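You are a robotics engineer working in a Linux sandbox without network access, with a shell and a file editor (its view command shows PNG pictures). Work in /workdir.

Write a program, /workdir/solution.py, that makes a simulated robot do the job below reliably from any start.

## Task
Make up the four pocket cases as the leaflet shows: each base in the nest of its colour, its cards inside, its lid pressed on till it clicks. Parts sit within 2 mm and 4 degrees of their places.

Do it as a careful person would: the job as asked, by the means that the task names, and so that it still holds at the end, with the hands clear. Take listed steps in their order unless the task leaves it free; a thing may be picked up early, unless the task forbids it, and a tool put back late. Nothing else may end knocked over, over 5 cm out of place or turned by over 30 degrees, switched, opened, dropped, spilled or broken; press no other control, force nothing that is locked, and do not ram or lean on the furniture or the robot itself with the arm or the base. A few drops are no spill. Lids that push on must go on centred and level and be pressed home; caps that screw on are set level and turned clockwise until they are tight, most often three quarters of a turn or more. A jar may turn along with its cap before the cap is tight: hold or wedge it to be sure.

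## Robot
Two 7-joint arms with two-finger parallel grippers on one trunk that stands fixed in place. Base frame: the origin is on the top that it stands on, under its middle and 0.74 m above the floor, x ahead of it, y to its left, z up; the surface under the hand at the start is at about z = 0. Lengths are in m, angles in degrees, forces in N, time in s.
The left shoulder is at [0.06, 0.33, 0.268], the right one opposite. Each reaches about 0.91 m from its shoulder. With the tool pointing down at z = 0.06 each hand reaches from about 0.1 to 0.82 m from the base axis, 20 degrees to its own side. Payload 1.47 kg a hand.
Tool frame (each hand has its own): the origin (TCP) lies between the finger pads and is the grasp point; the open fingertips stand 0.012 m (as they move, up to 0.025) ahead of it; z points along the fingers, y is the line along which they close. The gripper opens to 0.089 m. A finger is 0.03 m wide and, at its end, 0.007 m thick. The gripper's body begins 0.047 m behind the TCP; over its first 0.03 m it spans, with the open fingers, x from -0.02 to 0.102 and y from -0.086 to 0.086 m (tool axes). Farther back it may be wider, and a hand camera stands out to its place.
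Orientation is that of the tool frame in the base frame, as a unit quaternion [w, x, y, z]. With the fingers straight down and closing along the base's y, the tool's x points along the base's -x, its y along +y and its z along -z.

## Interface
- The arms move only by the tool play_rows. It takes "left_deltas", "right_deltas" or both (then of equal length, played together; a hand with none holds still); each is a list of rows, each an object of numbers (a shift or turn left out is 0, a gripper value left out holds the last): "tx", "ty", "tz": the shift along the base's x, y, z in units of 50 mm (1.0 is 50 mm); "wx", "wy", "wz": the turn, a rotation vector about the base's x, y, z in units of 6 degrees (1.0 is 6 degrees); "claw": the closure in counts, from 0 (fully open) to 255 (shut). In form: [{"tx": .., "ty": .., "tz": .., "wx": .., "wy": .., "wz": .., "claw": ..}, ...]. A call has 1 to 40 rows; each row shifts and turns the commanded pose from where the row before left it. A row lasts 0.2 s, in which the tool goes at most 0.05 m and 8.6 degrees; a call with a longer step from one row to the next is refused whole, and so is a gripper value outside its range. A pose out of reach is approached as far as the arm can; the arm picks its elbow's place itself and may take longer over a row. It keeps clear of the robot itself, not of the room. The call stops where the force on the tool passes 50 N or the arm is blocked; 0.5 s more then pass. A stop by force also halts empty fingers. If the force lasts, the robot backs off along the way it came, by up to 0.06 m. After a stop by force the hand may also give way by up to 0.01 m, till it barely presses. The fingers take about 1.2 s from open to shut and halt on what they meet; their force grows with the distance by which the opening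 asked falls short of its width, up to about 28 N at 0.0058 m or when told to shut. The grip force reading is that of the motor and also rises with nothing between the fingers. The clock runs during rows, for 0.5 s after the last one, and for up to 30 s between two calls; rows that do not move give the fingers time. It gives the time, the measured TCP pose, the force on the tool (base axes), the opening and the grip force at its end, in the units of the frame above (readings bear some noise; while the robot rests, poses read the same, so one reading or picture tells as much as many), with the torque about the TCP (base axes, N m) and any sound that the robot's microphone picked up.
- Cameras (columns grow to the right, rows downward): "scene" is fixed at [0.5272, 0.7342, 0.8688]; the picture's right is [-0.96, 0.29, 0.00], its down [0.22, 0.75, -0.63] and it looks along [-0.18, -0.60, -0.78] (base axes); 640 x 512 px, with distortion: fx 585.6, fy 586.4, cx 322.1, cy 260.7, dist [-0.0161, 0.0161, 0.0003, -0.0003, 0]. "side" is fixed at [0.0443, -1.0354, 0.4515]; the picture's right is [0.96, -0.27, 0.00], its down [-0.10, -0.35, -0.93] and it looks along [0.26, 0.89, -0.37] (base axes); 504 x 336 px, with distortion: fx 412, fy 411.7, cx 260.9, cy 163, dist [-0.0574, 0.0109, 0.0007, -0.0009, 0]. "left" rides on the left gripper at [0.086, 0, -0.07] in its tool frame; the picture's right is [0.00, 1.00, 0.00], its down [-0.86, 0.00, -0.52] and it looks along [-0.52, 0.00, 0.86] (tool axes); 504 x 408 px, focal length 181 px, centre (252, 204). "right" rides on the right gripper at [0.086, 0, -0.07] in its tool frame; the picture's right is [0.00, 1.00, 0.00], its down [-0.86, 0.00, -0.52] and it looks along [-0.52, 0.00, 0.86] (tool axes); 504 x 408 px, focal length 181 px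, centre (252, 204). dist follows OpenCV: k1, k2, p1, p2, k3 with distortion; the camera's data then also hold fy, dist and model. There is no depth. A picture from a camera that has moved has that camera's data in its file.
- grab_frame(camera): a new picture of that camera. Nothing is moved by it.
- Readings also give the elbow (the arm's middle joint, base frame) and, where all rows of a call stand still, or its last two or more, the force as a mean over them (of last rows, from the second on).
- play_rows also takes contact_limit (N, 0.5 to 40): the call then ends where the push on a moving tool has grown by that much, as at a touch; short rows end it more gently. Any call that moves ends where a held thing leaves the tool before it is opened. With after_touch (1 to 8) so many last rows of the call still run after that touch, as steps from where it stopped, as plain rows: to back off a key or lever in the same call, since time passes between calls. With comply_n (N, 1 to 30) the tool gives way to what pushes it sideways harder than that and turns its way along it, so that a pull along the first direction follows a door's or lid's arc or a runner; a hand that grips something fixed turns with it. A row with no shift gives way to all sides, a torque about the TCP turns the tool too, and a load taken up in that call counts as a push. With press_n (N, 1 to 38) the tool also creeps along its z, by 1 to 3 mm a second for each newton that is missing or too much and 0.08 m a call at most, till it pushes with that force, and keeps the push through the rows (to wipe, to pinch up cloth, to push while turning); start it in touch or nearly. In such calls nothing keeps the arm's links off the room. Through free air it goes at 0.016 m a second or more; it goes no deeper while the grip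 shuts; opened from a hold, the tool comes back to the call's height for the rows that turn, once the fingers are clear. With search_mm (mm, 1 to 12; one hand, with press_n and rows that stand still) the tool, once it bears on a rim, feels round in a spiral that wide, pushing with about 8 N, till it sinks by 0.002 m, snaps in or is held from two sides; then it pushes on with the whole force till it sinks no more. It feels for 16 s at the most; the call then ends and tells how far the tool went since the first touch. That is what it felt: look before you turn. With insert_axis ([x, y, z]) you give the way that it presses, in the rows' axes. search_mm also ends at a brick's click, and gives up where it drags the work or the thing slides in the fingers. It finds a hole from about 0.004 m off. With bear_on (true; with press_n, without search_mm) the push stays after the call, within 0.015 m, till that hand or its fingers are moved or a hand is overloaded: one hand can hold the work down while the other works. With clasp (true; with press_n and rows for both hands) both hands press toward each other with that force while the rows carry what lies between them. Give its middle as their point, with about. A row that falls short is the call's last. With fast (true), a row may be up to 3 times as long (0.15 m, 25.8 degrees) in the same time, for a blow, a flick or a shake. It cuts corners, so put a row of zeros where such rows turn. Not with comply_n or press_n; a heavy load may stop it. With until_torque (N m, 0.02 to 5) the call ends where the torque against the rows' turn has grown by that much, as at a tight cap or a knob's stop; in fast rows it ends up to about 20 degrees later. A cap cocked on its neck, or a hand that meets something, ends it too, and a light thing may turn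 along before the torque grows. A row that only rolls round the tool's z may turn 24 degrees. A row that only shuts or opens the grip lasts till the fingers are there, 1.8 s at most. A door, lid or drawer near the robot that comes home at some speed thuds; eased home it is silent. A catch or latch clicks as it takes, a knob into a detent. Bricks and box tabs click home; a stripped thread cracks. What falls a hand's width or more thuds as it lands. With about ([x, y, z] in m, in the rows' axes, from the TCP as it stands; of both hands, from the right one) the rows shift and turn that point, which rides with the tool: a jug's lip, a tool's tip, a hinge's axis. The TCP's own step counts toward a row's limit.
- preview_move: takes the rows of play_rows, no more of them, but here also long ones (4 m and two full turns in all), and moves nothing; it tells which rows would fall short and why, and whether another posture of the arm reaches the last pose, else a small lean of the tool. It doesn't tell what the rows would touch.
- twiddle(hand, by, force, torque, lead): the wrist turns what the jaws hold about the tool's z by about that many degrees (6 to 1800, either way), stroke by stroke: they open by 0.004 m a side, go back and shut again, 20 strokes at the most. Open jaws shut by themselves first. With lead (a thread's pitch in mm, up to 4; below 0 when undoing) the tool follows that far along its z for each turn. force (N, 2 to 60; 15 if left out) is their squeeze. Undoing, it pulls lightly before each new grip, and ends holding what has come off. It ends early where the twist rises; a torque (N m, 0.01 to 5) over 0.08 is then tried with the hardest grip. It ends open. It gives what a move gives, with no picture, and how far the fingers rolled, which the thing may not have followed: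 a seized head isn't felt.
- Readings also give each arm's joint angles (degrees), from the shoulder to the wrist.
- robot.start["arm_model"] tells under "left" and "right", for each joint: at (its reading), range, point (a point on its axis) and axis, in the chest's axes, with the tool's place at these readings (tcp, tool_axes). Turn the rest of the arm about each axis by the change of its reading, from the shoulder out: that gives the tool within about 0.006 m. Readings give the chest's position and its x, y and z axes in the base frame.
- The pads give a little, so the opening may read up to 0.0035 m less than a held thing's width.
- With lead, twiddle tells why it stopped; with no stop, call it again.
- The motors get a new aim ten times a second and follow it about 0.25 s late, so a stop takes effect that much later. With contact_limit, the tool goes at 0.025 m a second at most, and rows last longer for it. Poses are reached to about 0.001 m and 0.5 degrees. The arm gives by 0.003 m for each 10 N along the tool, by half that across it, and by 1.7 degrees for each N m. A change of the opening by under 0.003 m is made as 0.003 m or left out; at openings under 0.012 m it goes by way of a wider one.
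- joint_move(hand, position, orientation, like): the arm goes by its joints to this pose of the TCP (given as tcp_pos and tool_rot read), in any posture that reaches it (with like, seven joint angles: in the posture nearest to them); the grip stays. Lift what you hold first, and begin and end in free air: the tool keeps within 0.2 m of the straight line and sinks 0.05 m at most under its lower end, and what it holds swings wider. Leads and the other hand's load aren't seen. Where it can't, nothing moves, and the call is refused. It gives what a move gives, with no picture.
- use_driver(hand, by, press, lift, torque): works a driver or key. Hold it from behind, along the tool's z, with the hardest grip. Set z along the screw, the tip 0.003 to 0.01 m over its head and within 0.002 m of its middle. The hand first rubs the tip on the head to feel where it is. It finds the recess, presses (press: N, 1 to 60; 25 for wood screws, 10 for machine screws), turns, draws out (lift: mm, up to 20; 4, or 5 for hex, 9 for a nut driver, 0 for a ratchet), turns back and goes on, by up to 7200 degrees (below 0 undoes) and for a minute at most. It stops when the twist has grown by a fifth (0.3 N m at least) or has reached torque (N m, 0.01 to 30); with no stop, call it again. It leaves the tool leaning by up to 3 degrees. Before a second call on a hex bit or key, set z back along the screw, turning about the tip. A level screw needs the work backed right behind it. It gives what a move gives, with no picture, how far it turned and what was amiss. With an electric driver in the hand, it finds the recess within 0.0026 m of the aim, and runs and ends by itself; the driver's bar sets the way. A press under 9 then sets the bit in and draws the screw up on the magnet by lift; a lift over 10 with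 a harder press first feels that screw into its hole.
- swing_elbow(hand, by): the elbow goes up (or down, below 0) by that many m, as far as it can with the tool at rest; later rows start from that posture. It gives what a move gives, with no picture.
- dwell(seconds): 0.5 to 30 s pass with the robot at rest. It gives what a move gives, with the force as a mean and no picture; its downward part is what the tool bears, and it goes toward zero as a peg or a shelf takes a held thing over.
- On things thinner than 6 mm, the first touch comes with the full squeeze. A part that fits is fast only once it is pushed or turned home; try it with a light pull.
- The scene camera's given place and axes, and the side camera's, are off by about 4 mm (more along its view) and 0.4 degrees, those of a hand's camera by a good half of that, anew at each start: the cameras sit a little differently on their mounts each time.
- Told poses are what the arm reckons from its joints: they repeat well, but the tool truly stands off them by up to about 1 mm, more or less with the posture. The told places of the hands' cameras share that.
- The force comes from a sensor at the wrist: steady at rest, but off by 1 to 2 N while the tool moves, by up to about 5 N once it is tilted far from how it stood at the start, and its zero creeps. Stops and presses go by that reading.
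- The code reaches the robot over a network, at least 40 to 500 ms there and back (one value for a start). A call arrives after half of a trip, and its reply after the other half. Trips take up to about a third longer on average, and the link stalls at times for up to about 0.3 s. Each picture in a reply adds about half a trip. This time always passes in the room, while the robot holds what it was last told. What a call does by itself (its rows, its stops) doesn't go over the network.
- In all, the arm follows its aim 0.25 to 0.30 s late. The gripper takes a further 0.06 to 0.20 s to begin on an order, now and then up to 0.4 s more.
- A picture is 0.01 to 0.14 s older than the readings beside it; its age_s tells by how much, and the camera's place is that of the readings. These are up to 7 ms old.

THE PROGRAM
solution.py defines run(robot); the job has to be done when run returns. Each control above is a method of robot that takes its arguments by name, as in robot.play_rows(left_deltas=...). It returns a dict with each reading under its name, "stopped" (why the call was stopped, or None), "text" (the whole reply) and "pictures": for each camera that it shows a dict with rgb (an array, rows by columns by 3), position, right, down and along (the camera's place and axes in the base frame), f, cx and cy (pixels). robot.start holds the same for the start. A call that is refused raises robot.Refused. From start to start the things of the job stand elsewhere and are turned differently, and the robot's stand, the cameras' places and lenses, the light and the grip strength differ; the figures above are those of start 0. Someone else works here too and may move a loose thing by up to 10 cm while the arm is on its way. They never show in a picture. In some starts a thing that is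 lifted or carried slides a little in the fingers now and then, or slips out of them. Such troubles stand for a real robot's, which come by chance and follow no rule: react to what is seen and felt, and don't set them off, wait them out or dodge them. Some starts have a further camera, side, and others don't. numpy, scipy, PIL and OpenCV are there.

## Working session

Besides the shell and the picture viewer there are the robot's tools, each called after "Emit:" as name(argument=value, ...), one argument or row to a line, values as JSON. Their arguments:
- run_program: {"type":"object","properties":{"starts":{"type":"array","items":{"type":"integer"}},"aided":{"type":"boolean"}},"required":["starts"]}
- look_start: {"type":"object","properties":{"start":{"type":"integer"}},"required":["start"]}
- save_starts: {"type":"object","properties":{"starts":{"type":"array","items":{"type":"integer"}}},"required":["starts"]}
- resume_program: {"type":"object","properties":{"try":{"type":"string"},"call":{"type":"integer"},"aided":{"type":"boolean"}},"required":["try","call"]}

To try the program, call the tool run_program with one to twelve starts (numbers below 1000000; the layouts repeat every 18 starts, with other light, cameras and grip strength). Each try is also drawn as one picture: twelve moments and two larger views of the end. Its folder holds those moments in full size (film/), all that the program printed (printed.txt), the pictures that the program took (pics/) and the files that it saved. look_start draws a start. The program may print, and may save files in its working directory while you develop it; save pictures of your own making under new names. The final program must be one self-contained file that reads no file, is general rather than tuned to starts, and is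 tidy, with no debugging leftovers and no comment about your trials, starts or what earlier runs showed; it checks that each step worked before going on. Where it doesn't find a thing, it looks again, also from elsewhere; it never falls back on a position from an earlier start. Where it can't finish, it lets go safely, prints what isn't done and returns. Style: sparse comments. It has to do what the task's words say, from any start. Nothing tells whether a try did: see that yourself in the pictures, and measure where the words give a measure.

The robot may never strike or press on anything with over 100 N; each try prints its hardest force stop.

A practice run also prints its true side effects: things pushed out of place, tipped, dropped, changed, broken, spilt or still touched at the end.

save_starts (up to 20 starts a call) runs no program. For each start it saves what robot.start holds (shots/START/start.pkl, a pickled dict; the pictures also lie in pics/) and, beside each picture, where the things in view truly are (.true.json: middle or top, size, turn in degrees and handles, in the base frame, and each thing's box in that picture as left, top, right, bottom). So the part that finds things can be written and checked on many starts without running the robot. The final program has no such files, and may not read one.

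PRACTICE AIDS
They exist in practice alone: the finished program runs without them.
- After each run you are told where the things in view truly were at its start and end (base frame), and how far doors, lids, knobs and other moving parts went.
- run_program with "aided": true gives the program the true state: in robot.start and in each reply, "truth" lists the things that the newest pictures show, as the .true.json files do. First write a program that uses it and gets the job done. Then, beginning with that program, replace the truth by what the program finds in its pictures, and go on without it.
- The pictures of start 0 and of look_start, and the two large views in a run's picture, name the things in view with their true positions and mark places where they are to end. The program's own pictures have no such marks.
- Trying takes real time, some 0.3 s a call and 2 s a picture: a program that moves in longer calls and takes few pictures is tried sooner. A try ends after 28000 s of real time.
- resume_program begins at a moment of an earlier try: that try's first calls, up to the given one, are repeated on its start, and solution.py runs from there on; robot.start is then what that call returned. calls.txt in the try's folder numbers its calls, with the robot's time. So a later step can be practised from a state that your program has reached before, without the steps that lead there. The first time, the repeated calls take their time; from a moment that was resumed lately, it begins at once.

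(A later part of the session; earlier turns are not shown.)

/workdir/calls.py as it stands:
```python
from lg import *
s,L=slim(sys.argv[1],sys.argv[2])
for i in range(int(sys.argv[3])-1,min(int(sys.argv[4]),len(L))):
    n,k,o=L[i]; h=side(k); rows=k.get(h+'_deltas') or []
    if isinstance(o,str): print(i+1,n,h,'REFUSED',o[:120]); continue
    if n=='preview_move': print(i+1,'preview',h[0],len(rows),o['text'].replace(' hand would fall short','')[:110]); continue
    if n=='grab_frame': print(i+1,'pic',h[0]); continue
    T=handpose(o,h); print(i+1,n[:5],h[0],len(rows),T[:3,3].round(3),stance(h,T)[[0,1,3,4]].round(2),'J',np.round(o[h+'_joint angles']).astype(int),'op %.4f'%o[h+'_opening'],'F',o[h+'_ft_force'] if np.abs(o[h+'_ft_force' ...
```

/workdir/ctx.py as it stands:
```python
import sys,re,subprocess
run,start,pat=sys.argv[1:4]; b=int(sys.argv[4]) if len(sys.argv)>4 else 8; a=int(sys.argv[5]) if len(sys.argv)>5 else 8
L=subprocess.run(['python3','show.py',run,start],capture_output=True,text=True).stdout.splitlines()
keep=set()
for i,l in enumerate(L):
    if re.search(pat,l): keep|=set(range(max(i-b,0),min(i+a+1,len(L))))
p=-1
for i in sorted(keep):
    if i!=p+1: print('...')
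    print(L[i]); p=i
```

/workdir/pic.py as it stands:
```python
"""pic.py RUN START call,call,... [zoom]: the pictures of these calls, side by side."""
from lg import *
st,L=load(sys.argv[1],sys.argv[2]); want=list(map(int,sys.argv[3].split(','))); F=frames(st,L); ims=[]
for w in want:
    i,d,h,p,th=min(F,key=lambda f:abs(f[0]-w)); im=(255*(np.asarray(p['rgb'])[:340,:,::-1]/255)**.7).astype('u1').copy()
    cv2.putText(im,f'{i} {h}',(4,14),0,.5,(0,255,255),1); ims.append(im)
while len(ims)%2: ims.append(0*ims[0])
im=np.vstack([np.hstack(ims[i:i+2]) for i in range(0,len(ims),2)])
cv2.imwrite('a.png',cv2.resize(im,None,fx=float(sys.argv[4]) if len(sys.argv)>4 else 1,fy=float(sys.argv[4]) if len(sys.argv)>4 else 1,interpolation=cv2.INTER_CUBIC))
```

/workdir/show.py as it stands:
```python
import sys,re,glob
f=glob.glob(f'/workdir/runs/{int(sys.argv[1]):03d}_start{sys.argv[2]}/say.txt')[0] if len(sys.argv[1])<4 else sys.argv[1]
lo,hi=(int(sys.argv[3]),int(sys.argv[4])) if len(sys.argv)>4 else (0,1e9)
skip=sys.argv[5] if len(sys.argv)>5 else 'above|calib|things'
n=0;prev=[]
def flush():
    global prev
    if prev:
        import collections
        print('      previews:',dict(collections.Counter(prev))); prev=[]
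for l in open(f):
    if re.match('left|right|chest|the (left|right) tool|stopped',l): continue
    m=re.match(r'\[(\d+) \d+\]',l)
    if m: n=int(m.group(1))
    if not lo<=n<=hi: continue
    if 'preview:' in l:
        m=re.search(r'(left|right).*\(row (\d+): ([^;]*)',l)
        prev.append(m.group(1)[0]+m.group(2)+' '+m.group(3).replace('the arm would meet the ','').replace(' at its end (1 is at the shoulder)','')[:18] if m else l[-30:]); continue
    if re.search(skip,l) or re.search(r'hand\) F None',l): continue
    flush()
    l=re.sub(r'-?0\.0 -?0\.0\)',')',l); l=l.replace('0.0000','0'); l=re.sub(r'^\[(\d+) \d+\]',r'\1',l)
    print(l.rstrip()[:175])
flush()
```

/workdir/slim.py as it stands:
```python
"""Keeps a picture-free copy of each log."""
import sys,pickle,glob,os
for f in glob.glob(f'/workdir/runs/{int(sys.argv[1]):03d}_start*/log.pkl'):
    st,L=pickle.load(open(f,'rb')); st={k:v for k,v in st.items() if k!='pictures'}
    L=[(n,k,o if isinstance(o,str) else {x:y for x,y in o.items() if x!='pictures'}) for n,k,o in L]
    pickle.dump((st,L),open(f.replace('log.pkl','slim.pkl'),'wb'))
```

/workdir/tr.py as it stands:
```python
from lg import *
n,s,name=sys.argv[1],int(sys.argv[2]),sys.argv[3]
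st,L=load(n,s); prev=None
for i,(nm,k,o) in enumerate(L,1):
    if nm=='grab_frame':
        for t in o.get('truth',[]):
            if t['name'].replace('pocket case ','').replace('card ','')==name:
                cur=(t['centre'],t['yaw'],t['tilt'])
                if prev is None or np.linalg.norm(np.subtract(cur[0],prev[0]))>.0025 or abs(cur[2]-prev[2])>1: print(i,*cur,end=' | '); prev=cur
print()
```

Emit:
run_program(
  starts=[4,9,12,15,6,10,16,3],
  aided=true,
)

```text
start 4: the program ran to its end; ended at 748 s after 457 calls; force stops 0; side effects: none; picture: runs/019_start4/film.png
truly, at the start (base frame, m): red pocket case base middle [0.286, -0.354, 0.009], turned 102.0 degrees; white card pack middle [0.318, 0.182, 0.011], turned 50.0 degrees; blue pocket case base middle [0.148, -0.002, 0.009], turned -128.0 degrees; yellow card pack middle [0.425, -0.515, 0.011], turned -92.0 degrees; green pocket case base middle [0.43, 0.057, 0.009], turned 156.0 degrees; pink card pack middle [0.252, -0.46, 0.011], turned -85.0 degrees; black pocket case base middle [0.443, -0.343, 0.009], turned -177.0 degrees; teal card pack middle [0.357, 0.304, 0.011], turned -25.0 degrees; red pocket case lid middle [0.333, -0.624, 0.013], turned -164.0 degrees; blue pocket case lid middle [0.59, 0.26, 0.013], turned -125.0 degrees; green pocket case lid middle [0.143, 0.145, 0.013], turned 32.0 degrees; black pocket case lid middle [0.455, -0.673, 0.013], turned 7.0 degrees; leaflet middle [0.618, -0.14, 0.133], turned -95.0 degrees
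truly, at the end (base frame, m): red pocket case base middle [0.417, -0.098, 0.018], turned 90.0 degrees; white card pack middle [0.417, -0.098, 0.025], turned -90.0 degrees; blue pocket case base middle [0.417, -0.202, 0.018], turned -90.0 degrees; yellow card pack middle [0.418, -0.202, 0.025], turned -90.0 degrees; pink card pack middle [0.294, -0.098, 0.025], turned -90.0 degrees; black pocket case base middle [0.293, -0.202, 0.018], turned -90.0 degrees; teal card pack middle [0.292, -0.202, 0.025], turned -90.0 degrees; red pocket case lid middle [0.417, -0.098, 0.027], turned -90.0 degrees; blue pocket case lid middle [0.417, -0.202, 0.027], turned -90.0 degrees; green pocket case lid middle [0.293, -0.099, 0.027], turned 90.0 degrees; black pocket case lid middle [0.293, -0.202, 0.027], turned 90.0 degrees
black base: it slipped out of the fingers
red lid: it slipped out of the fingers
red lid: the fingers didn't shut on it
red lid: it slipped out of the fingers
black lid: it slipped out of the fingers
black lid: it slipped out of the fingers
black lid: the fingers didn't shut on it
black lid: it slipped out of the fingers

start 9: the program ran to its end; ended at 668 s after 427 calls; force stops 0; side effects: none; picture: runs/019_start9/film.png
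truly, at the start (base frame, m): red pocket case base middle [0.193, -0.207, 0.009], turned 69.0 degrees; white card pack middle [0.429, 0.276, 0.011], turned 142.0 degrees; blue pocket case base middle [0.198, 0.108, 0.009], turned -58.0 degrees; yellow card pack middle [0.315, -0.364, 0.011], turned 71.0 degrees; green pocket case base middle [0.441, 0.143, 0.009], turned -123.0 degrees; pink card pack middle [0.158, -0.067, 0.011], turned -50.0 degrees; black pocket case base middle [0.415, -0.224, 0.009], turned -80.0 degrees; teal card pack middle [0.218, 0.288, 0.011], turned -111.0 degrees; red pocket case lid middle [0.356, -0.489, 0.013], turned 143.0 degrees; blue pocket case lid middle [0.423, 0.445, 0.013], turned 145.0 degrees; green pocket case lid middle [0.298, 0.483, 0.013], turned 8.0 degrees; black pocket case lid middle [0.541, -0.375, 0.013], turned -120.0 degrees; leaflet middle [0.649, 0.016, 0.133], turned -86.0 degrees
truly, at the end (base frame, m): red pocket case base middle [0.417, 0.003, 0.018], turned 90.0 degrees; white card pack middle [0.418, 0.003, 0.025], turned -90.0 degrees; blue pocket case base middle [0.417, -0.102, 0.018], turned -90.0 degrees; yellow card pack middle [0.418, -0.102, 0.025], turned -90.0 degrees; green pocket case base middle [0.294, 0.002, 0.018], turned -90.0 degrees; pink card pack middle [0.294, 0.002, 0.025], turned -90.0 degrees; black pocket case base middle [0.294, -0.101, 0.018], turned -90.0 degrees; teal card pack middle [0.294, -0.101, 0.025], turned -90.0 degrees; red pocket case lid middle [0.417, 0.003, 0.027], turned -90.0 degrees; blue pocket case lid middle [0.417, -0.102, 0.027], turned 90.0 degrees; green pocket case lid middle [0.294, 0.002, 0.027], turned -90.0 degrees; black pocket case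 lid middle [0.294, -0.101, 0.027], turned -90.0 degrees
yellow card pack: it slipped out of the fingers
teal card pack: it slipped out of the fingers
black lid: it slipped out of the fingers
red lid: it slipped out of the fingers
red lid: it slipped out of the fingers

start 12: the program ran to its end; ended at 592 s after 361 calls; force stops 0; side effects: none; picture: runs/019_start12/film.png
truly, at the start (base frame, m): red pocket case base middle [0.556, -0.323, 0.009], turned -89.0 degrees; white card pack middle [0.428, 0.365, 0.011], turned 174.0 degrees; blue pocket case base middle [0.163, 0.165, 0.009], turned 140.0 degrees; yellow card pack middle [0.304, -0.035, 0.011], turned -26.0 degrees; green pocket case base middle [0.29, 0.435, 0.009], turned -166.0 degrees; pink card pack middle [0.124, 0.022, 0.011], turned -53.0 degrees; black pocket case base middle [0.439, -0.083, 0.009], turned -33.0 degrees; teal card pack middle [0.198, 0.473, 0.011], turned 174.0 degrees; red pocket case lid middle [0.104, -0.193, 0.013], turned -172.0 degrees; blue pocket case lid middle [0.423, 0.524, 0.013], turned -64.0 degrees; green pocket case lid middle [0.362, 0.629, 0.013], turned 101.0 degrees; black pocket case lid middle [0.302, -0.179, 0.013], turned 112.0 degrees; leaflet middle [0.64, 0.12, 0.133], turned -92.0 degrees
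truly, at the end (base frame, m): red pocket case base middle [0.417, 0.202, 0.018], turned -90.0 degrees; white card pack middle [0.418, 0.201, 0.025], turned -90.0 degrees; blue pocket case base middle [0.418, 0.098, 0.018], turned 90.0 degrees; yellow card pack middle [0.417, 0.098, 0.025], turned -90.0 degrees; green pocket case base middle [0.294, 0.202, 0.018], turned 90.0 degrees; pink card pack middle [0.294, 0.202, 0.025], turned -90.0 degrees; black pocket case base middle [0.293, 0.098, 0.018], turned -90.0 degrees; teal card pack middle [0.293, 0.097, 0.025], turned -90.0 degrees; red pocket case lid middle [0.417, 0.202, 0.027], turned -90.0 degrees; blue pocket case lid middle [0.418, 0.098, 0.027], turned -90.0 degrees; green pocket case lid middle [0.294, 0.202, 0.027], turned 90.0 degrees; black pocket case lid middle [0.293, 0.098, 0.027], turned 90.0 degrees
black base: it slipped out of the fingers
white card pack: it slipped out of the fingers
red lid: it slipped out of the fingers

start 15: the program ran to its end; ended at 588 s after 379 calls; force stops 0; side effects: none; picture: runs/019_start15/film.png
truly, at the start (base frame, m): red pocket case base middle [0.096, -0.217, 0.009], turned -78.0 degrees; white card pack middle [0.406, 0.257, 0.011], turned -82.0 degrees; blue pocket case base middle [0.169, 0.087, 0.009], turned -90.0 degrees; yellow card pack middle [0.457, -0.26, 0.011], turned 2.0 degrees; green pocket case base middle [0.411, 0.144, 0.009], turned 29.0 degrees; pink card pack middle [0.252, -0.384, 0.011], turned -178.0 degrees; black pocket case base middle [0.232, -0.245, 0.009], turned -169.0 degrees; teal card pack middle [0.193, 0.24, 0.011], turned -78.0 degrees; red pocket case lid middle [0.174,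 -0.548, 0.013], turned 104.0 degrees; blue pocket case lid middle [0.443, 0.407, 0.013], turned 26.0 degrees; green pocket case lid middle [0.187, 0.383, 0.013], turned 31.0 degrees; black pocket case lid middle [0.53, -0.462, 0.013], turned 173.0 degrees; leaflet middle [0.646, -0.092, 0.133], turned -87.0 degrees
truly, at the end (base frame, m): red pocket case base middle [0.417, 0.002, 0.018], turned -90.0 degrees; white card pack middle [0.417, 0.002, 0.025], turned -90.0 degrees; blue pocket case base middle [0.418, -0.102, 0.018], turned -90.0 degrees; yellow card pack middle [0.418, -0.102, 0.025], turned -90.0 degrees; green pocket case base middle [0.293, 0.002, 0.018], turned 90.0 degrees; pink card pack middle [0.293, 0.001, 0.025], turned -90.0 degrees; black pocket case base middle [0.293, -0.101, 0.018], turned -90.0 degrees; teal card pack middle [0.293, -0.101, 0.025], turned -90.0 degrees; red pocket case lid middle [0.417, 0.002, 0.027], turned -90.0 degrees; blue pocket case lid middle [0.418, -0.102, 0.027], turned -90.0 degrees; green pocket case lid middle [0.293, 0.002, 0.027], turned -90.0 degrees; black pocket case lid middle [0.293, -0.101, 0.027], turned -90.0 degrees
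teal card pack: it slipped out of the fingers

start 6: the program ran to its end; ended at 711 s after 452 calls; force stops 0; side effects: none; picture: runs/019_start6/film.png
truly, at the start (base frame, m): red pocket case base middle [0.162, -0.076, 0.009], turned -141.0 degrees; white card pack middle [0.499, 0.336, 0.011], turned -29.0 degrees; blue pocket case base middle [0.134, 0.158, 0.009], turned 86.0 degrees; yellow card pack middle [0.259, -0.377, 0.011], turned -34.0 degrees; green pocket case base middle [0.369, 0.262, 0.009], turned -88.0 degrees; pink card pack middle [0.226, -0.21, 0.011], turned 12.0 degrees; black pocket case base middle [0.439, -0.123, 0.009], turned 95.0 degrees; teal card pack middle [0.423, 0.577, 0.011], turned -96.0 degrees; red pocket case lid middle [0.428, -0.489, 0.013], turned -97.0 degrees; blue pocket case lid middle [0.456, 0.473, 0.013], turned -88.0 degrees; green pocket case lid middle [0.239, 0.376, 0.013], turned 162.0 degrees; black pocket case lid middle [0.382, -0.252, 0.013], turned 155.0 degrees; leaflet middle [0.65, -0.005, 0.133], turned -92.0 degrees
truly, at the end (base frame, m): red pocket case base middle [0.417, 0.102, 0.018], turned -90.0 degrees; white card pack middle [0.417, 0.102, 0.025], turned -90.0 degrees; blue pocket case base middle [0.417, -0.002, 0.018], turned 90.0 degrees; yellow card pack middle [0.417, -0.002, 0.025], turned -90.0 degrees; green pocket case base middle [0.293, 0.102, 0.018], turned -90.0 degrees; pink card pack middle [0.294, 0.102, 0.025], turned -90.0 degrees; black pocket case base middle [0.195, 0.009, 0.017], turned 91.0 degrees; teal card pack middle [0.423, 0.577, 0.011], turned -96.0 degrees; red pocket case lid middle [0.417, 0.102, 0.027], turned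 -90.0 degrees; blue pocket case lid middle [0.417, -0.002, 0.027], turned -90.0 degrees; green pocket case lid middle [0.293, 0.102, 0.027], turned 90.0 degrees; black pocket case lid middle [0.406, -0.264, 0.013], turned 155.0 degrees
black base: it has shifted in the fingers
black base: it is as wide as a lid
black base: it is as wide as a lid
black base: it is as wide as a lid
black base: it is as wide as a lid
black base: it is as wide as a lid
black base: it is as wide as a lid
black base: it is as wide as a lid
black base: it is as wide as a lid
black base: it is as wide as a lid
black base: it is as wide as a lid
black base: it is as wide as a lid
white card pack: it slipped out of the fingers
yellow card pack: the arm didn't get down to it
black base: it is as wide as a lid
black base: it is as wide as a lid
black base: it is as wide as a lid
black base: it is as wide as a lid
black base: it is as wide as a lid
black base: it is as wide as a lid
black base: it is as wide as a lid
black base: it is as wide as a lid
black base: it is as wide as a lid
black base: it is as wide as a lid
black base: it is as wide as a lid
black base: it is as wide as a lid
The black case still lacks its base, card pack, lid.

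start 10: the program ran to its end; ended at 1073 s after 713 calls; force stops 0; side effects: none; picture: runs/019_start10/film.png
truly, at the start (base frame, m): red pocket case base middle [0.319, -0.392, 0.009], turned 175.0 degrees; white card pack middle [0.421, 0.132, 0.011], turned 118.0 degrees; blue pocket case base middle [0.316, 0.016, 0.009], turned -92.0 degrees; yellow card pack middle [0.423, -0.482, 0.011], turned -26.0 degrees; green pocket case base middle [0.171, -0.105, 0.009], turned 17.0 degrees; pink card pack middle [0.199, -0.443, 0.011], turned 36.0 degrees; black pocket case base middle [0.44, -0.338, 0.009], turned -96.0 degrees; teal card pack middle [0.297, 0.125, 0.011], turned -82.0 degrees; red pocket case lid middle [0.221, -0.598, 0.013], turned 132.0 degrees; blue pocket case lid middle [0.543, 0.307, 0.013], turned 28.0 degrees; green pocket case lid middle [0.12, 0.173, 0.013], turned -71.0 degrees; black pocket case lid middle [0.399, -0.64, 0.013], turned 41.0 degrees; leaflet middle [0.643, -0.082, 0.133], turned -87.0 degrees
truly, at the end (base frame, m): red pocket case base middle [0.418, -0.097, 0.018], turned -90.0 degrees; white card pack middle [0.418, -0.097, 0.025], turned -90.0 degrees; blue pocket case base middle [0.418, -0.202, 0.018], turned -90.0 degrees; yellow card pack middle [0.418, -0.203, 0.025], turned -90.0 degrees; green pocket case base middle [0.294, -0.097, 0.018], turned -90.0 degrees; pink card pack middle [0.293, -0.097, 0.025], turned -90.0 degrees; black pocket case base middle [0.294, -0.202, 0.018], turned -90.0 degrees; teal card pack middle [0.293, -0.202, 0.025], turned -90.0 degrees; red pocket case lid middle [0.418, -0.097, 0.027], turned -90.0 degrees; blue pocket case lid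 middle [0.418, -0.202, 0.027], turned -90.0 degrees; green pocket case lid middle [0.293, -0.097, 0.028], turned -90.0 degrees; black pocket case lid middle [0.294, -0.202, 0.027], turned 90.0 degrees
green base: it slipped out of the fingers
green base: it slipped out of the fingers
green lid: it slipped out of the fingers
green lid: it didn't go in
green lid: it slipped out of the fingers
green lid: it couldn't be approached
green lid: the fingers didn't shut on it
green lid: it couldn't be approached
green lid: it slipped out of the fingers
green lid: it didn't go in
pink card pack: it slipped out of the fingers
While letting go: it slipped out of the fingers

start 16: the program ran to its end; ended at 697 s after 456 calls; force stops 0; side effects: none; picture: runs/019_start16/film.png
truly, at the start (base frame, m): red pocket case base middle [0.108, 0.077, 0.009], turned -98.0 degrees; white card pack middle [0.459, 0.482, 0.011], turned -113.0 degrees; blue pocket case base middle [0.239, 0.306, 0.009], turned 73.0 degrees; yellow card pack middle [0.291, -0.313, 0.011], turned 121.0 degrees; green pocket case base middle [0.429, 0.343, 0.009], turned 8.0 degrees; pink card pack middle [0.292, -0.158, 0.011], turned 161.0 degrees; black pocket case base middle [0.44, -0.096, 0.009], turned -126.0 degrees; teal card pack middle [0.337, 0.446, 0.011], turned -17.0 degrees; red pocket case lid middle [0.154, -0.2, 0.013], turned -148.0 degrees; blue pocket case lid middle [0.436, 0.638, 0.013], turned 36.0 degrees; green pocket case lid middle [0.185, 0.507, 0.013], turned -137.0 degrees; black pocket case lid middle [0.472, -0.316, 0.013], turned 168.0 degrees; leaflet middle [0.638, 0.276, 0.133], turned -93.0 degrees
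truly, at the end (base frame, m): red pocket case base middle [0.417, 0.202, 0.018], turned -90.0 degrees; white card pack middle [0.418, 0.202, 0.025], turned -90.0 degrees; blue pocket case base middle [0.417, 0.098, 0.018], turned 90.0 degrees; yellow card pack middle [0.417, 0.098, 0.025], turned -90.0 degrees; green pocket case base middle [0.293, 0.202, 0.018], turned -90.0 degrees; pink card pack middle [0.293, 0.201, 0.025], turned -90.0 degrees; black pocket case base middle [0.293, 0.099, 0.018], turned -90.0 degrees; teal card pack middle [0.294, 0.099, 0.025], turned -90.0 degrees; red pocket case lid middle [0.417, 0.202, 0.027], turned -90.0 degrees; blue pocket case lid middle [0.417, 0.098, 0.027], turned -90.0 degrees; green pocket case lid middle [0.293, 0.202, 0.027], turned 90.0 degrees; black pocket case lid middle [0.293, 0.099, 0.027], turned -90.0 degrees
blue base: it slipped out of the fingers
green base: it slipped out of the fingers
green base: it slipped out of the fingers
pink card pack: it slipped out of the fingers
yellow card pack: it slipped out of the fingers
black lid: it slipped out of the fingers

start 3: the program ran to its end; ended at 739 s after 511 calls; force stops 0; side effects: none; picture: runs/019_start3/film.png
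truly, at the start (base frame, m): red pocket case base middle [0.326, -0.177, 0.009], turned -88.0 degrees; white card pack middle [0.334, 0.583, 0.011], turned 10.0 degrees; blue pocket case base middle [0.274, 0.344, 0.009], turned 23.0 degrees; yellow card pack middle [0.067, -0.204, 0.011], turned 97.0 degrees; green pocket case base middle [0.429, 0.343, 0.009], turned -108.0 degrees; pink card pack middle [0.277, -0.282, 0.011], turned 165.0 degrees; black pocket case base middle [0.432, -0.055, 0.009], turned -80.0 degrees; teal card pack middle [0.176, 0.412, 0.011], turned 10.0 degrees; red pocket case lid middle [0.148, 0.058, 0.013], turned 22.0 degrees; blue pocket case lid middle [0.461, 0.637, 0.013], turned -107.0 degrees; green pocket case lid middle [0.194, 0.656, 0.013], turned 15.0 degrees; black pocket case lid middle [0.458, -0.196, 0.013], turned 118.0 degrees; leaflet middle [0.64, 0.071, 0.133], turned -92.0 degrees
truly, at the end (base frame, m): red pocket case base middle [0.417, 0.202, 0.018], turned -90.0 degrees; white card pack middle [0.417, 0.202, 0.025], turned -90.0 degrees; blue pocket case base middle [0.417, 0.098, 0.018], turned -90.0 degrees; green pocket case base middle [0.293, 0.202, 0.018], turned -90.0 degrees; black pocket case base middle [0.293, 0.098, 0.018], turned -90.0 degrees; teal card pack middle [0.294, 0.099, 0.025], turned -90.0 degrees; red pocket case lid middle [0.417, 0.202, 0.027], turned 90.0 degrees; blue pocket case lid middle [0.417, 0.098, 0.027], turned -90.0 degrees; green pocket case lid middle [0.293, 0.202, 0.027], turned -90.0 degrees; black pocket case lid middle [0.293, 0.098, 0.027], turned 90.0 degrees
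black base: it slipped out of the fingers
black base: it slipped out of the fingers
white card pack: it slipped out of the fingers
white card pack: it slipped out of the fingers
red lid: it slipped out of the fingers
red lid: it slipped out of the fingers
```

```bash
cd /workdir; python3 slim.py 19 >/dev/null; python3 ctx.py 19 6 "it has shifted" 12 40 | cut -c1-170; python3 tr.py 19 6 "black base"; python3 tr.py 19 6 "black lid"
```

```text
26 == base red
27 plan right (0.1614 -0.0755 -0.0001 | 128.7 ) grip (0.0 0.0 29.3 | 0.0 ) 0.075 turn 180 ev -2.9 w 2.1 [68.27  0.27 60.44]
33   in hand 0.0547 (0.1 -0.1 -0.7 | 0.0 -0.1 0.0) sup 0.90 sc 0.73
35   hover jig (-0.0 -0.1 -0.1 | -0.0 ) part (-0.0 -0.0 0.2 | 0.1 ) [0.89 0.82]
37   down [0. 0.] (-0.6 -0.2 -0.8 | 0.2 -0.1 -0.1)
40 == base black
41 plan right (0.4386 -0.1238 -0.0001 | -174.7 ) grip (0.0 0.0 29.3 | 0.0 ) 0.075 turn 180 ev -1.7 w 2.5 [ 28.57   0.43 156.73]
47   in hand 0.0553 (-4.0 -0.2 -0.2 | 0.1 -0.0 0.1) sup 0.08 sc 0.06
49   hover jig (0.0 -0.4 -0.1 | -0.0 ) part (-5.3 -0.4 -0.1 | 0.2 ) [0.14 0.27]
black base: it has shifted in the fingers
49 == base black
53   set down (0.1506 0.0008 0.0016 | -179.7 0.2 -0.1)
57 plan right (0.1974 0.0041 0.0002 | 2.3 ) grip (0.0 0.0 29.3 | 180.0 ) 0.075 turn 0 ev -0.9 w 1.8 [ 67.65   0.36 114.69]
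black base: it is as wide as a lid
64 == base black
65 plan right (0.3791 -0.2581 0.0001 | -115.3 ) grip (0.0 0.0 29.3 | 180.0 ) 0.075 turn 0 ev 2.4 w 2.2 [12.7   0.33 51.99]
black base: it is as wide as a lid
72 == base black
73 plan right (0.1975 0.0015 0.0001 | 0.5 ) grip (-11.0 0.0 29.3 | 180.0 ) 0.075 turn 0 ev 30.0 w 1.3 [ 69.11   0.35 111.42]
black base: it is as wide as a lid
80 == base black
81 plan right (0.3886 -0.2455 0 | -114.9 ) grip (11.0 0.0 29.3 | 180.0 ) 0.075 turn 0 ev 37.7 w 4.4 [12.95  0.33 52.13]
black base: it is as wide as a lid
88 == base black
89 plan right (0.1978 0.0034 0.0002 | 2.5 ) grip (11.0 0.0 29.3 | 180.0 ) 0.075 turn 0 ev 59.6 w 1.3 [ 65.98   0.37 116.56]
black base: it is as wide as a lid
96 == base black
97 plan right (0.3916 -0.2472 0.0001 | -114.6 ) grip (-11.0 0.0 29.3 | 180.0 ) 0.075 turn 0 ev 73.3 w 4.8 [15.43  0.35 49.92]
black base: it is as wide as a lid
104 == base black
105 plan right (0.1969 0.0052 0.0001 | 2.8 ) grip (0.0 0.0 29.3 | 180.0 ) 0.075 turn 0 ev 89.4 w 1.2 [ 67.78   0.36 115.03]
black base: it is as wide as a lid
112 == base black
113 plan right (0.3929 -0.2523 0.0001 | -115.6 ) grip (0.0 0.0 29.3 | 180.0 ) 0.075 turn 0 ev 107.3 w 5.1 [13.14  0.34 51.26]
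black base: it is as wide as a lid
120 == base black
121 plan right (0.1968 0.0068 0.0001 | 3.6 ) grip (-11.0 0.0 29.3 | 180.0 ) 0.075 turn 0 ev 119.1 w 1.2 [ 69.48   0.36 114.14]
black base: it is as wide as a lid
130 == base black
131 plan right (0.3955 -0.2533 0.0002 | -116.0 ) grip (11.0 0.0 29.3 | 180.0 ) 0.075 turn 0 ev 142.5 w 4.7 [11.41  0.34 52.58]
black base: it is as wide as a lid
138 == base black
139 plan right (0.1973 0.0073 0.0001 | 0.7 ) grip (11.0 0.0 29.3 | 180.0 ) 0.075 turn 0 ev 148.7 w 1.2 [ 66.27   0.37 114.44]
black base: it is as wide as a lid
146 == base blue
147 plan right (0.1488 0.1577 -0 | -4.2 ) grip (0.0 0.0 29.3 | 180.0 ) 0.075 turn 0 ev -12.7 w 1.5 [79.68  0.5  96.16]
154   in hand 0.0547 (-0.3 0.1 -0.6 | -0.1 -0.0 -0.1) sup 0.79 sc 0.71
156   hover jig (0.3 -0.2 0.2 | 0.0 ) part (-0.1 0.0 -0.0 | -0.0 0.1 -0.0) [0.8  0.78]
158   down [0. 0.] (-0.3 -0.5 -0.4 | -0.1 -0.1 0.0)
161 == base green
6 [0.439, -0.123, 0.009] 95.0 0 | 47 [0.491, -0.116, 0.009] 98.0 0 | 49 [0.34, 0.0, 0.035] 93.0 0 | 52 [0.198, 0.002, 0.053] 93.0 0 | 56 [0.198, 0.002, 0.017] 92.0 10 | 99 [0.198, 0.005, 0.017] 92.0 10 | 416 [0.196, 0.008, 0.017] 91.0 10 | 
6 [0.382, -0.252, 0.013] 155.0 0 | 75 [0.385, -0.253, 0.013] 155.0 0 | 91 [0.389, -0.255, 0.013] 155.0 0 | 107 [0.391, -0.257, 0.013] 154.0 0 | 125 [0.394, -0.258, 0.013] 153.0 0 | 141 [0.397, -0.26, 0.013] 154.0 0 | 381 [0.401, -0.261, 0.013] 155.0 0 | 397 [0.403, -0.263, 0.013] 154.0 0 | 442 [0.406, -0.264, 0.013] 155.0 0 | 
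```

View /workdir/runs/019_start6/film.png

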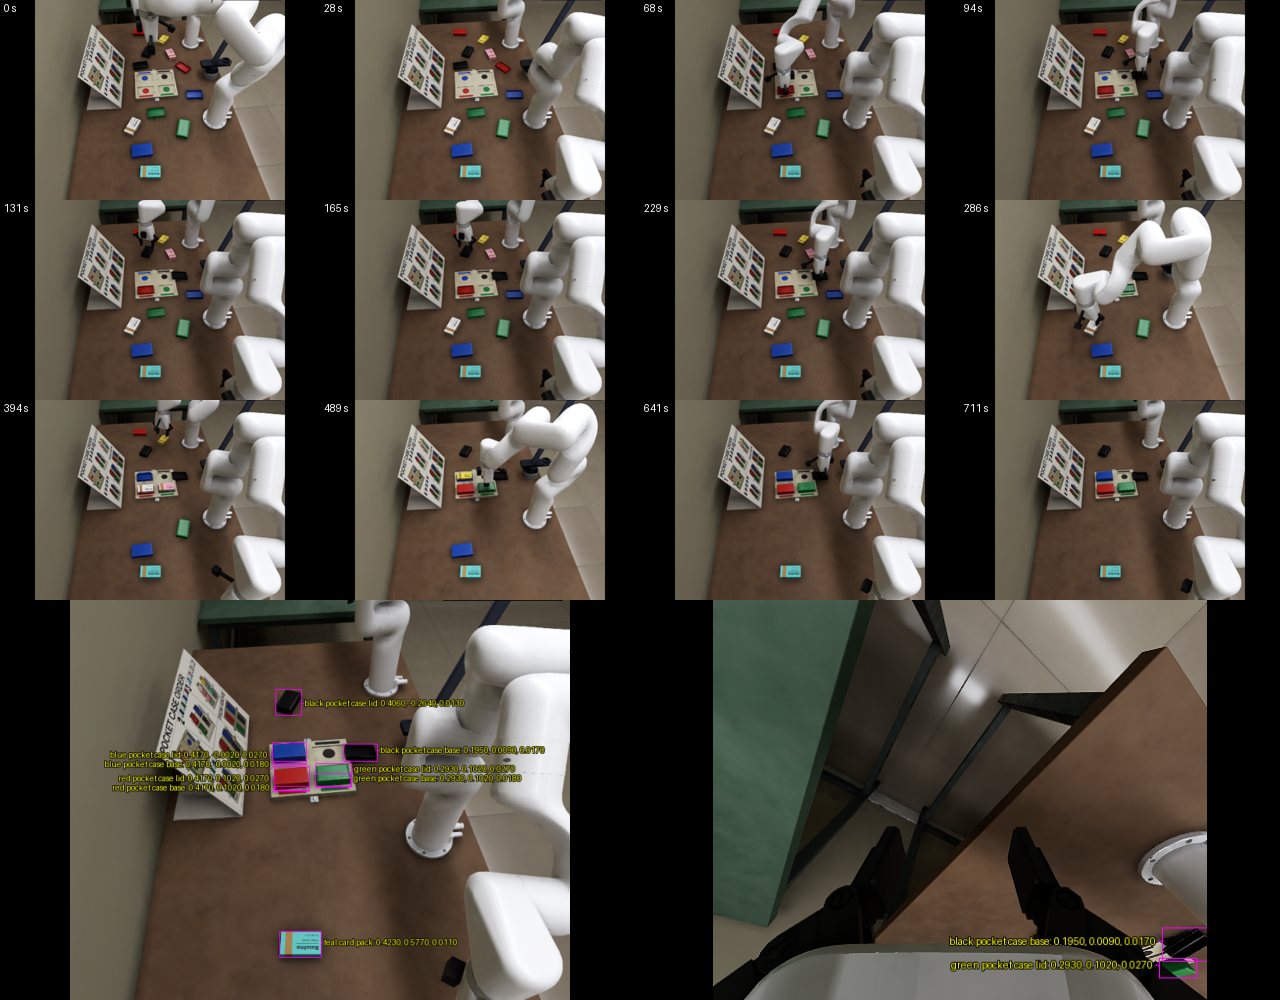

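```bash
cd /workdir; grep -h "in hand" runs/01[3-9]*/say.txt | sed -E 's/.*sup ([0-9.]+) sc (-?[0-9.]+).*/\1 \2/' | sort -n | head -24 | tr '\n' ';'; echo; grep -h "in hand" runs/01[3-9]*/say.txt | wc -l;  grep -h "in hand" runs/01[3-9]*/say.txt | sed -E 's/.*sup ([0-9.]+) sc (-?[0-9.]+).*/\2 \1/' | sort -n | head -24 | tr '\n' ';'; echo; python3 calls.py 19 6 40 50 | cut -c1-220; python3 pic.py 19 6 43,47,49
```

```text
0.08 0.06;0.23 0.54;0.28 0.56;0.38 0.33;0.38 0.52;0.40 0.46;0.41 0.46;0.41 0.57;0.42 0.50;0.43 0.49;0.44 0.42;0.44 0.52;0.45 0.53;0.45 0.59;0.47 0.65;0.48 0.53;0.50 0.51;0.51 0.63;0.52 0.53;0.52 0.56;0.53 0.53;0.54 0.53;0.54 0.58;0.54 0.58;
783
0.06 0.08;0.33 0.38;0.42 0.44;0.46 0.40;0.46 0.41;0.49 0.43;0.49 0.79;0.50 0.42;0.51 0.50;0.52 0.38;0.52 0.44;0.53 0.45;0.53 0.48;0.53 0.52;0.53 0.53;0.53 0.54;0.53 0.76;0.53 0.88;0.53 0.95;0.54 0.23;0.54 0.55;0.54 0.58;0.54 0.74;0.55 0.62;
40 pic r
41 preview r 18 every row is in reach
42 play_ r 7 [ 0.439 -0.124  0.074] [ 28.46   0.43 156.7    0.01] J [ 42   8 -13 136   3  36  21] op 0.0748 F    
43 pic r
44 play_ r 2 [ 0.44  -0.122  0.046] [ 28.66   0.43 156.5    0.01] J [ 41  12 -12 136   5  32  20] op 0.0748 F    
45 play_ r 6 [ 0.44  -0.122  0.029] [ 28.66   0.43 156.5    0.01] J [ 41  15 -12 137   6  29  19] op 0.0748 F    
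46 play_ r 1 [ 0.44  -0.122  0.029] [ 28.7    0.43 156.45  -0.  ] J [ 41  15 -12 137   6  29  19] op 0.0553 F    
47 pic r
48 play_ r 9 [ 0.288 -0.002  0.056] [ 55.13   0.4  125.1    0.  ] J [ 55   5   0 144   0  31  55] op 0.0553 F    
49 pic r
50 preview r 7 every row is in reach
```

View /workdir/a.png

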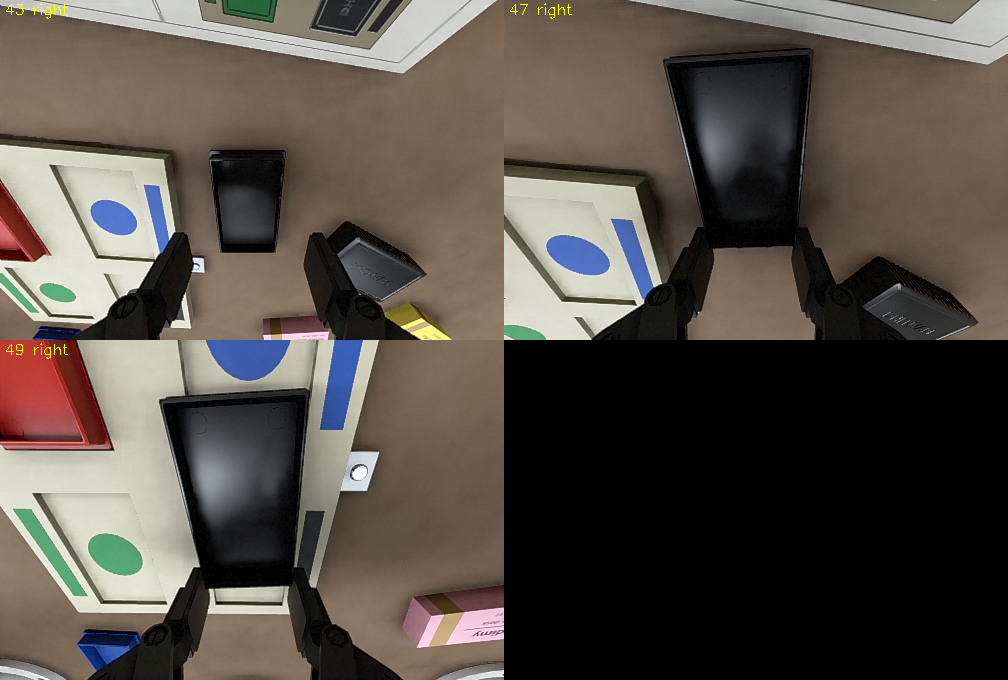

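```bash
cd /workdir; python3 ctx.py 19 10 "green lid: it slipped" 2 22 | grep -v lookout | cut -c1-170; python3 tr.py 19 10 "green lid";  python3 tr.py 19 10 "pink pack"
```

```text
...
277   in hand 0.0597 (0.5 -0.0 -0.1 | 0.0 -0.1 -0.1) sup 0.78 sc 0.68
277   FORCED DROP
green lid: it slipped out of the fingers
278 == lid green
289   stray (0.2615 0.0282 0.0004 | 3.2 -0.6 -0.0) score 0.99 sup 0.71
290 plan right (0.2625 0.0265 -0.0002 | -176.7 ) grip (0.0 0.0 29.0 | 0.0 ) 0.074 turn 180 ev 7.2 w 3.9 [ 60.4    0.41 122.94]
296   in hand 0.0591 (-0.1 0.2 0.2 | -0.1 0.1 0.1) sup 0.47 sc 0.65
298   hover jig (0.3 0.3 -0.2 | 0.0 ) part (-0.1 0.4 0.5 | 0.3 -0.2 -0.0) [0.76 0.79]
300   down [0. 0.] (-0.2 -0.5 22.0 | 0.2 -0.2 -0.2)
301   down [1.2 0. ] (1.2 -1.0 22.2 | -0.2 0.2 0.1)
302   down [-1.2  0. ] (-1.8 -1.0 22.2 | -0.2 0.2 -0.0)
303   down [0.6 1. ] (0.3 0.0 22.1 | -0.2 0.2 0.1)
304   down [-0.6 -1. ] (-1.0 -2.0 22.1 | -0.2 0.2 -0.0)
305   down [-0.6  1. ] (-0.9 0.7 22.0 | -0.2 0.2 -0.0)
306   down [ 0.6 -1. ] (0.9 -1.8 22.2 | -0.2 0.3 -0.0)
307   down [2.4 0. ] (2.1 -0.9 22.1 | -0.2 0.2 0.1)
308   down [1.7 1.7] (1.9 0.5 22.0 | -0.2 0.2 -0.0)
309   down [0.  2.4] (-0.2 1.9 22.1 | -0.2 0.3 -0.0)
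310   down [-1.7  1.7] (-2.1 0.4 22.2 | -0.2 0.2 -0.0)
311   down [-2.4  0. ] (-2.9 -1.0 22.0 | -0.2 0.2 0.1)
312   down [-1.7 -1.7] (-1.6 -2.9 22.4 | -0.2 0.2 0.1)
313   down [-0.  -2.4] (-0.2 -3.3 22.2 | -0.2 0.2 0.1)
314   down [ 1.7 -1.7] (1.8 -2.7 21.8 | -0.2 )
green lid: it didn't go in
315 == lid green
...
329   in hand 0.0597 (0.1 0.6 0.1 | 0.1 -0.1 -0.1) sup 0.74 sc 0.68
329   FORCED DROP
green lid: it slipped out of the fingers
330 == lid green
341   stray (0.3030 0.0293 0.0187 | -173.1 0.2 -57.2) score 0.60 sup 0.56
342 plan right (0.3168 0.0005 0.0001 | 7.1 ) grip (0.0 0.0 29.0 | 180.0 ) 0.064 turn 0 ev -0.0 w 1.6 [ 52.15   0.42 134.91]
345 plan right (0.3054 0.0178 -0 | -13.6 ) grip (0.0 0.0 29.0 | 180.0 ) 0.074 turn 0 ev -0.2 w 1.6 [ 54.79   0.43 111.57]
348 plan right (0.3035 0.0150 0.0001 | 7.2 ) grip (0.0 0.0 29.0 | 180.0 ) 0.074 turn 0 ev -0.2 w 3.4 [ 54.79   0.42 132.39]
351 plan right (0.3003 0.0030 -0 | 6.9 ) grip (0.0 0.0 29.0 | 180.0 ) 0.068 turn 0 ev 0.3 w 3.3 [ 54.19   0.41 132.72]
354 plan right (0.3057 0.0147 -0 | -15.7 ) grip (0.0 0.0 29.0 | 180.0 ) 0.074 turn 0 ev 0.1 w 1.9 [ 54.53   0.42 109.76]
357 plan right (0.3001 0.0171 -0.0001 | 7.0 ) grip (0.0 0.0 29.0 | 180.0 ) 0.074 turn 0 ev 0.2 w 2.9 [ 55.33   0.42 131.64]
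green lid: it couldn't be approached
359 == lid green
368   stray (0.3081 -0.0001 0.0242 | -173.3 0.2 56.3) score 0.58 sup 0.48
...
502   in hand 0.0597 (-0.1 -0.0 -0.3 | 0.2 ) sup 0.80 sc 0.71
502   FORCED DROP
green lid: it slipped out of the fingers
503 == lid green
514   stray (0.2866 -0.0010 0.0007 | -177.6 -0.3 -0.5) score 0.86 sup 0.77
515 plan right (0.2866 -0.0015 0.0001 | 2.7 ) grip (0.0 0.0 29.0 | 0.0 ) 0.064 turn 0 ev 4.4 w 2.8 [ 55.4   0.4 307.3]
521   in hand 0.0597 (-0.2 -0.1 -1.1 | 0.1 -0.2 -0.2) sup 0.83 sc 0.73
523   hover jig (0.7 0.1 -0.0 | 0.0 ) part (-0.1 0.0 0.1 | 0.1 0.1 0.0) [0.87 0.87]
525   down [0. 0.] (0.1 0.3 4.3 | 0.0 -0.1 -0.1)
526   down [1.2 0. ] (0.7 -0.2 13.5 | 0.0 -0.0 -0.1)
527   down [-1.2  0. ] (-1.2 0.4 14.3 | 0.0 -0.0 -0.1)
528   down [0.6 1. ] (0.9 1.0 14.4 | 0.0 -0.0 -0.1)
529   down [-0.6 -1. ] (-0.9 -1.3 14.6 | 0.0 -0.0 -0.1)
530   down [-0.6  1. ] (-0.7 0.8 4.1 | 0.0 -0.0 -0.1)
531   down [ 0.6 -1. ] (0.7 -0.9 14.6 | 0.0 0.1 -0.1)
532   down [2.4 0. ] (2.8 0.3 14.9 | 0.0 0.1 -0.1)
533   down [1.7 1.7] (1.9 2.4 14.8 | 0.0 -0.0 -0.2)
534   down [0.  2.4] (0.4 2.6 14.9 | 0.0 -0.1 -0.1)
535   down [-1.7  1.7] (-1.3 1.9 14.8 | 0.0 -0.1 -0.2)
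536   down [-2.4  0. ] (-1.9 0.4 14.8 | 0.0 -0.1 -0.1)
537   down [-1.7 -1.7] (-1.1 -1.2 14.4 | 0.0 -0.0 -0.1)
538   down [-0.  -2.4] (0.2 -2.3 14.9 | 0.0 -0.1 -0.1)
539   down [ 1.7 -1.7] (2.2 -1.3 14.7 | 0.0 0.1 -0.1)
green lid: it didn't go in
540 == lid green
4 [0.12, 0.173, 0.013] -71.0 0 | 283 [0.262, 0.027, 0.013] 93.0 180 | 298 [0.294, -0.098, 0.062] 90.0 180 | 318 [0.301, 0.031, 0.057] 90.0 180 | 322 [0.301, 0.031, 0.013] 90.0 180 | 335 [0.306, 0.015, 0.03] 97.0 90 | 438 [0.303, 0.059, 0.03] 95.0 90 | 453 [0.297, 0.099, 0.03] 129.0 90 | 458 [0.266, 0.149, 0.03] 118.0 90 | 461 [0.219, 0.177, 0.03] 113.0 90 | 467 [0.211, 0.185, 0.03] 111.0 90 | 470 [0.216, 0.182, 0.03] 110.0 90 | 480 [0.198, 0.198, 0.03] -72.0 90 | 483 [0.213, 0.183, 0.03] 107.0 90 | 486 [0.188, 0.2, 0.031] -73.0 51 | 494 [0.208, 0.164, 0.013] -94.0 0 | 508 [0.286, -0.001, 0.013] -88.0 0 | 523 [0.292, -0.098, 0.061] -90.0 0 | 543 [0.3, 0.03, 0.054] -90.0 0 | 547 [0.3, 0.03, 0.013] -90.0 0 | 678 [0.293, -0.098, 0.06] -90.0 0 | 685 [0.293, -0.098, 0.028] -90.0 0 | 
4 [0.199, -0.443, 0.011] 36.0 0 | 171 [0.292, -0.098, 0.05] -90.0 0 | 178 [0.294, -0.098, 0.026] -90.0 0 | 569 [0.205, -0.081, 0.024] -88.0 18 | 588 [0.207, -0.079, 0.025] -90.0 19 | 626 [0.15, -0.091, 0.056] -90.0 1 | 630 [0.15, -0.092, 0.011] -90.0 0 | 664 [0.293, -0.098, 0.051] -90.0 0 | 669 [0.293, -0.098, 0.026] -90.0 0 | 
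```

```bash
cd /workdir; python3 ctx.py 19 4 "didn't shut" 4 6 | grep -v lookout | cut -c1-170; python3 tr.py 19 4 "red lid";  python3 tr.py 19 4 "black lid"; grep -h landed runs/019*/say.txt
```

```text
...
245 == lid red
258   stray (0.4184 -0.0968 0.0174 | 179.4 -5.3 -16.3) score 0.66 sup 0.43
259 plan right (0.4184 -0.0968 0.0174 | 179.4 -5.3 -16.3) grip (0.0 0.0 37.0 | 0.0 ) 0.074 turn None ev 100.0 w 10.0 [ 21.85   0.41 157.58]
264   rode up 0.0508 (-0.7 -1.3 7.4 | -0.6 -0.1 -0.8)
red lid: the fingers didn't shut on it
268 == lid red
277   stray (0.4181 -0.0972 0.0234 | -1.3 7.1 -6.2) score 0.68 sup 0.61
278 plan right (0.4181 -0.0972 0.0234 | -1.3 7.1 -6.2) grip (0.0 0.0 29.0 | 0.0 ) 0.074 turn None ev 100.0 w 10.0 [ 33.72   0.47 325.  ]
283 == lid red
287   set down (0.4199 0.0303 0.0005 | -0.2 0.1 -0.0)
291 plan right (0.4202 0.0301 0.0003 | -0.1 ) grip (0.0 0.0 29.0 | 0.0 ) 0.074 turn 0 ev 10.1 w 5.1 [ 44.99   0.51 314.88]
...
386   stray (0.3065 -0.2784 0.0011 | -178.9 -3.1 5.6) score 0.68 sup 0.37
387 plan right (0.3065 -0.2784 0.0011 | -178.9 -3.1 5.6) grip (0.0 0.0 41.0 | 0.0 ) 0.064 turn None ev 100.0 w 10.0 [ 17.     0.27 164.09]
392   rode up 0.0508 (-1.8 -0.9 6.1 | 0.1 0.8 0.4)
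394     right stopped in row 1 (right hand): the held thing left the tool; the commanded pose is now the measured one None [ 0.3125 -0.271   0.0529] [0.6, 0.1, 2.1]
black lid: the fingers didn't shut on it
396 == lid black
405   stray (0.3090 -0.3071 -0.0014 | 174.2 -0.9 -0.7) score 0.73 sup 0.60
406 plan right (0.3090 -0.3071 -0.0014 | 174.2 -0.9 -0.7) grip (0.0 0.0 29.0 | 0.0 ) 0.074 turn None ev 100.0 w 10.0 [  4.28   0.25 169.92]
411 == lid black
413     right stopped in row 7 (right hand): the held thing left the tool; the commanded pose is now the measured one None [ 0.3004 -0.3605  0.0767] [1.0, 0.5, 1.0]
black lid: it slipped out of the fingers
6 [0.333, -0.624, 0.013] -164.0 0 | 252 [0.421, -0.096, 0.036] -90.0 10 | 286 [0.42, 0.031, 0.057] -90.0 0 | 290 [0.42, 0.031, 0.013] -90.0 0 | 303 [0.417, -0.074, 0.037] -95.0 23 | 320 [0.42, 0.031, 0.055] -90.0 0 | 324 [0.42, 0.031, 0.013] -90.0 0 | 333 [0.418, -0.099, 0.061] -90.0 0 | 338 [0.418, -0.098, 0.028] -90.0 0 | 
6 [0.455, -0.673, 0.013] 7.0 0 | 358 [0.315, -0.223, 0.043] 89.0 21 | 380 [0.305, -0.281, 0.021] 91.0 17 | 399 [0.31, -0.307, 0.013] 84.0 0 | 418 [0.317, -0.338, 0.013] 87.0 0 | 433 [0.291, -0.203, 0.062] 90.0 0 | 440 [0.292, -0.202, 0.028] 90.0 0 | 
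[328 538]   landed (-0.5 -0.5 -0.5 | 179.2 -2.1 1.6)
```

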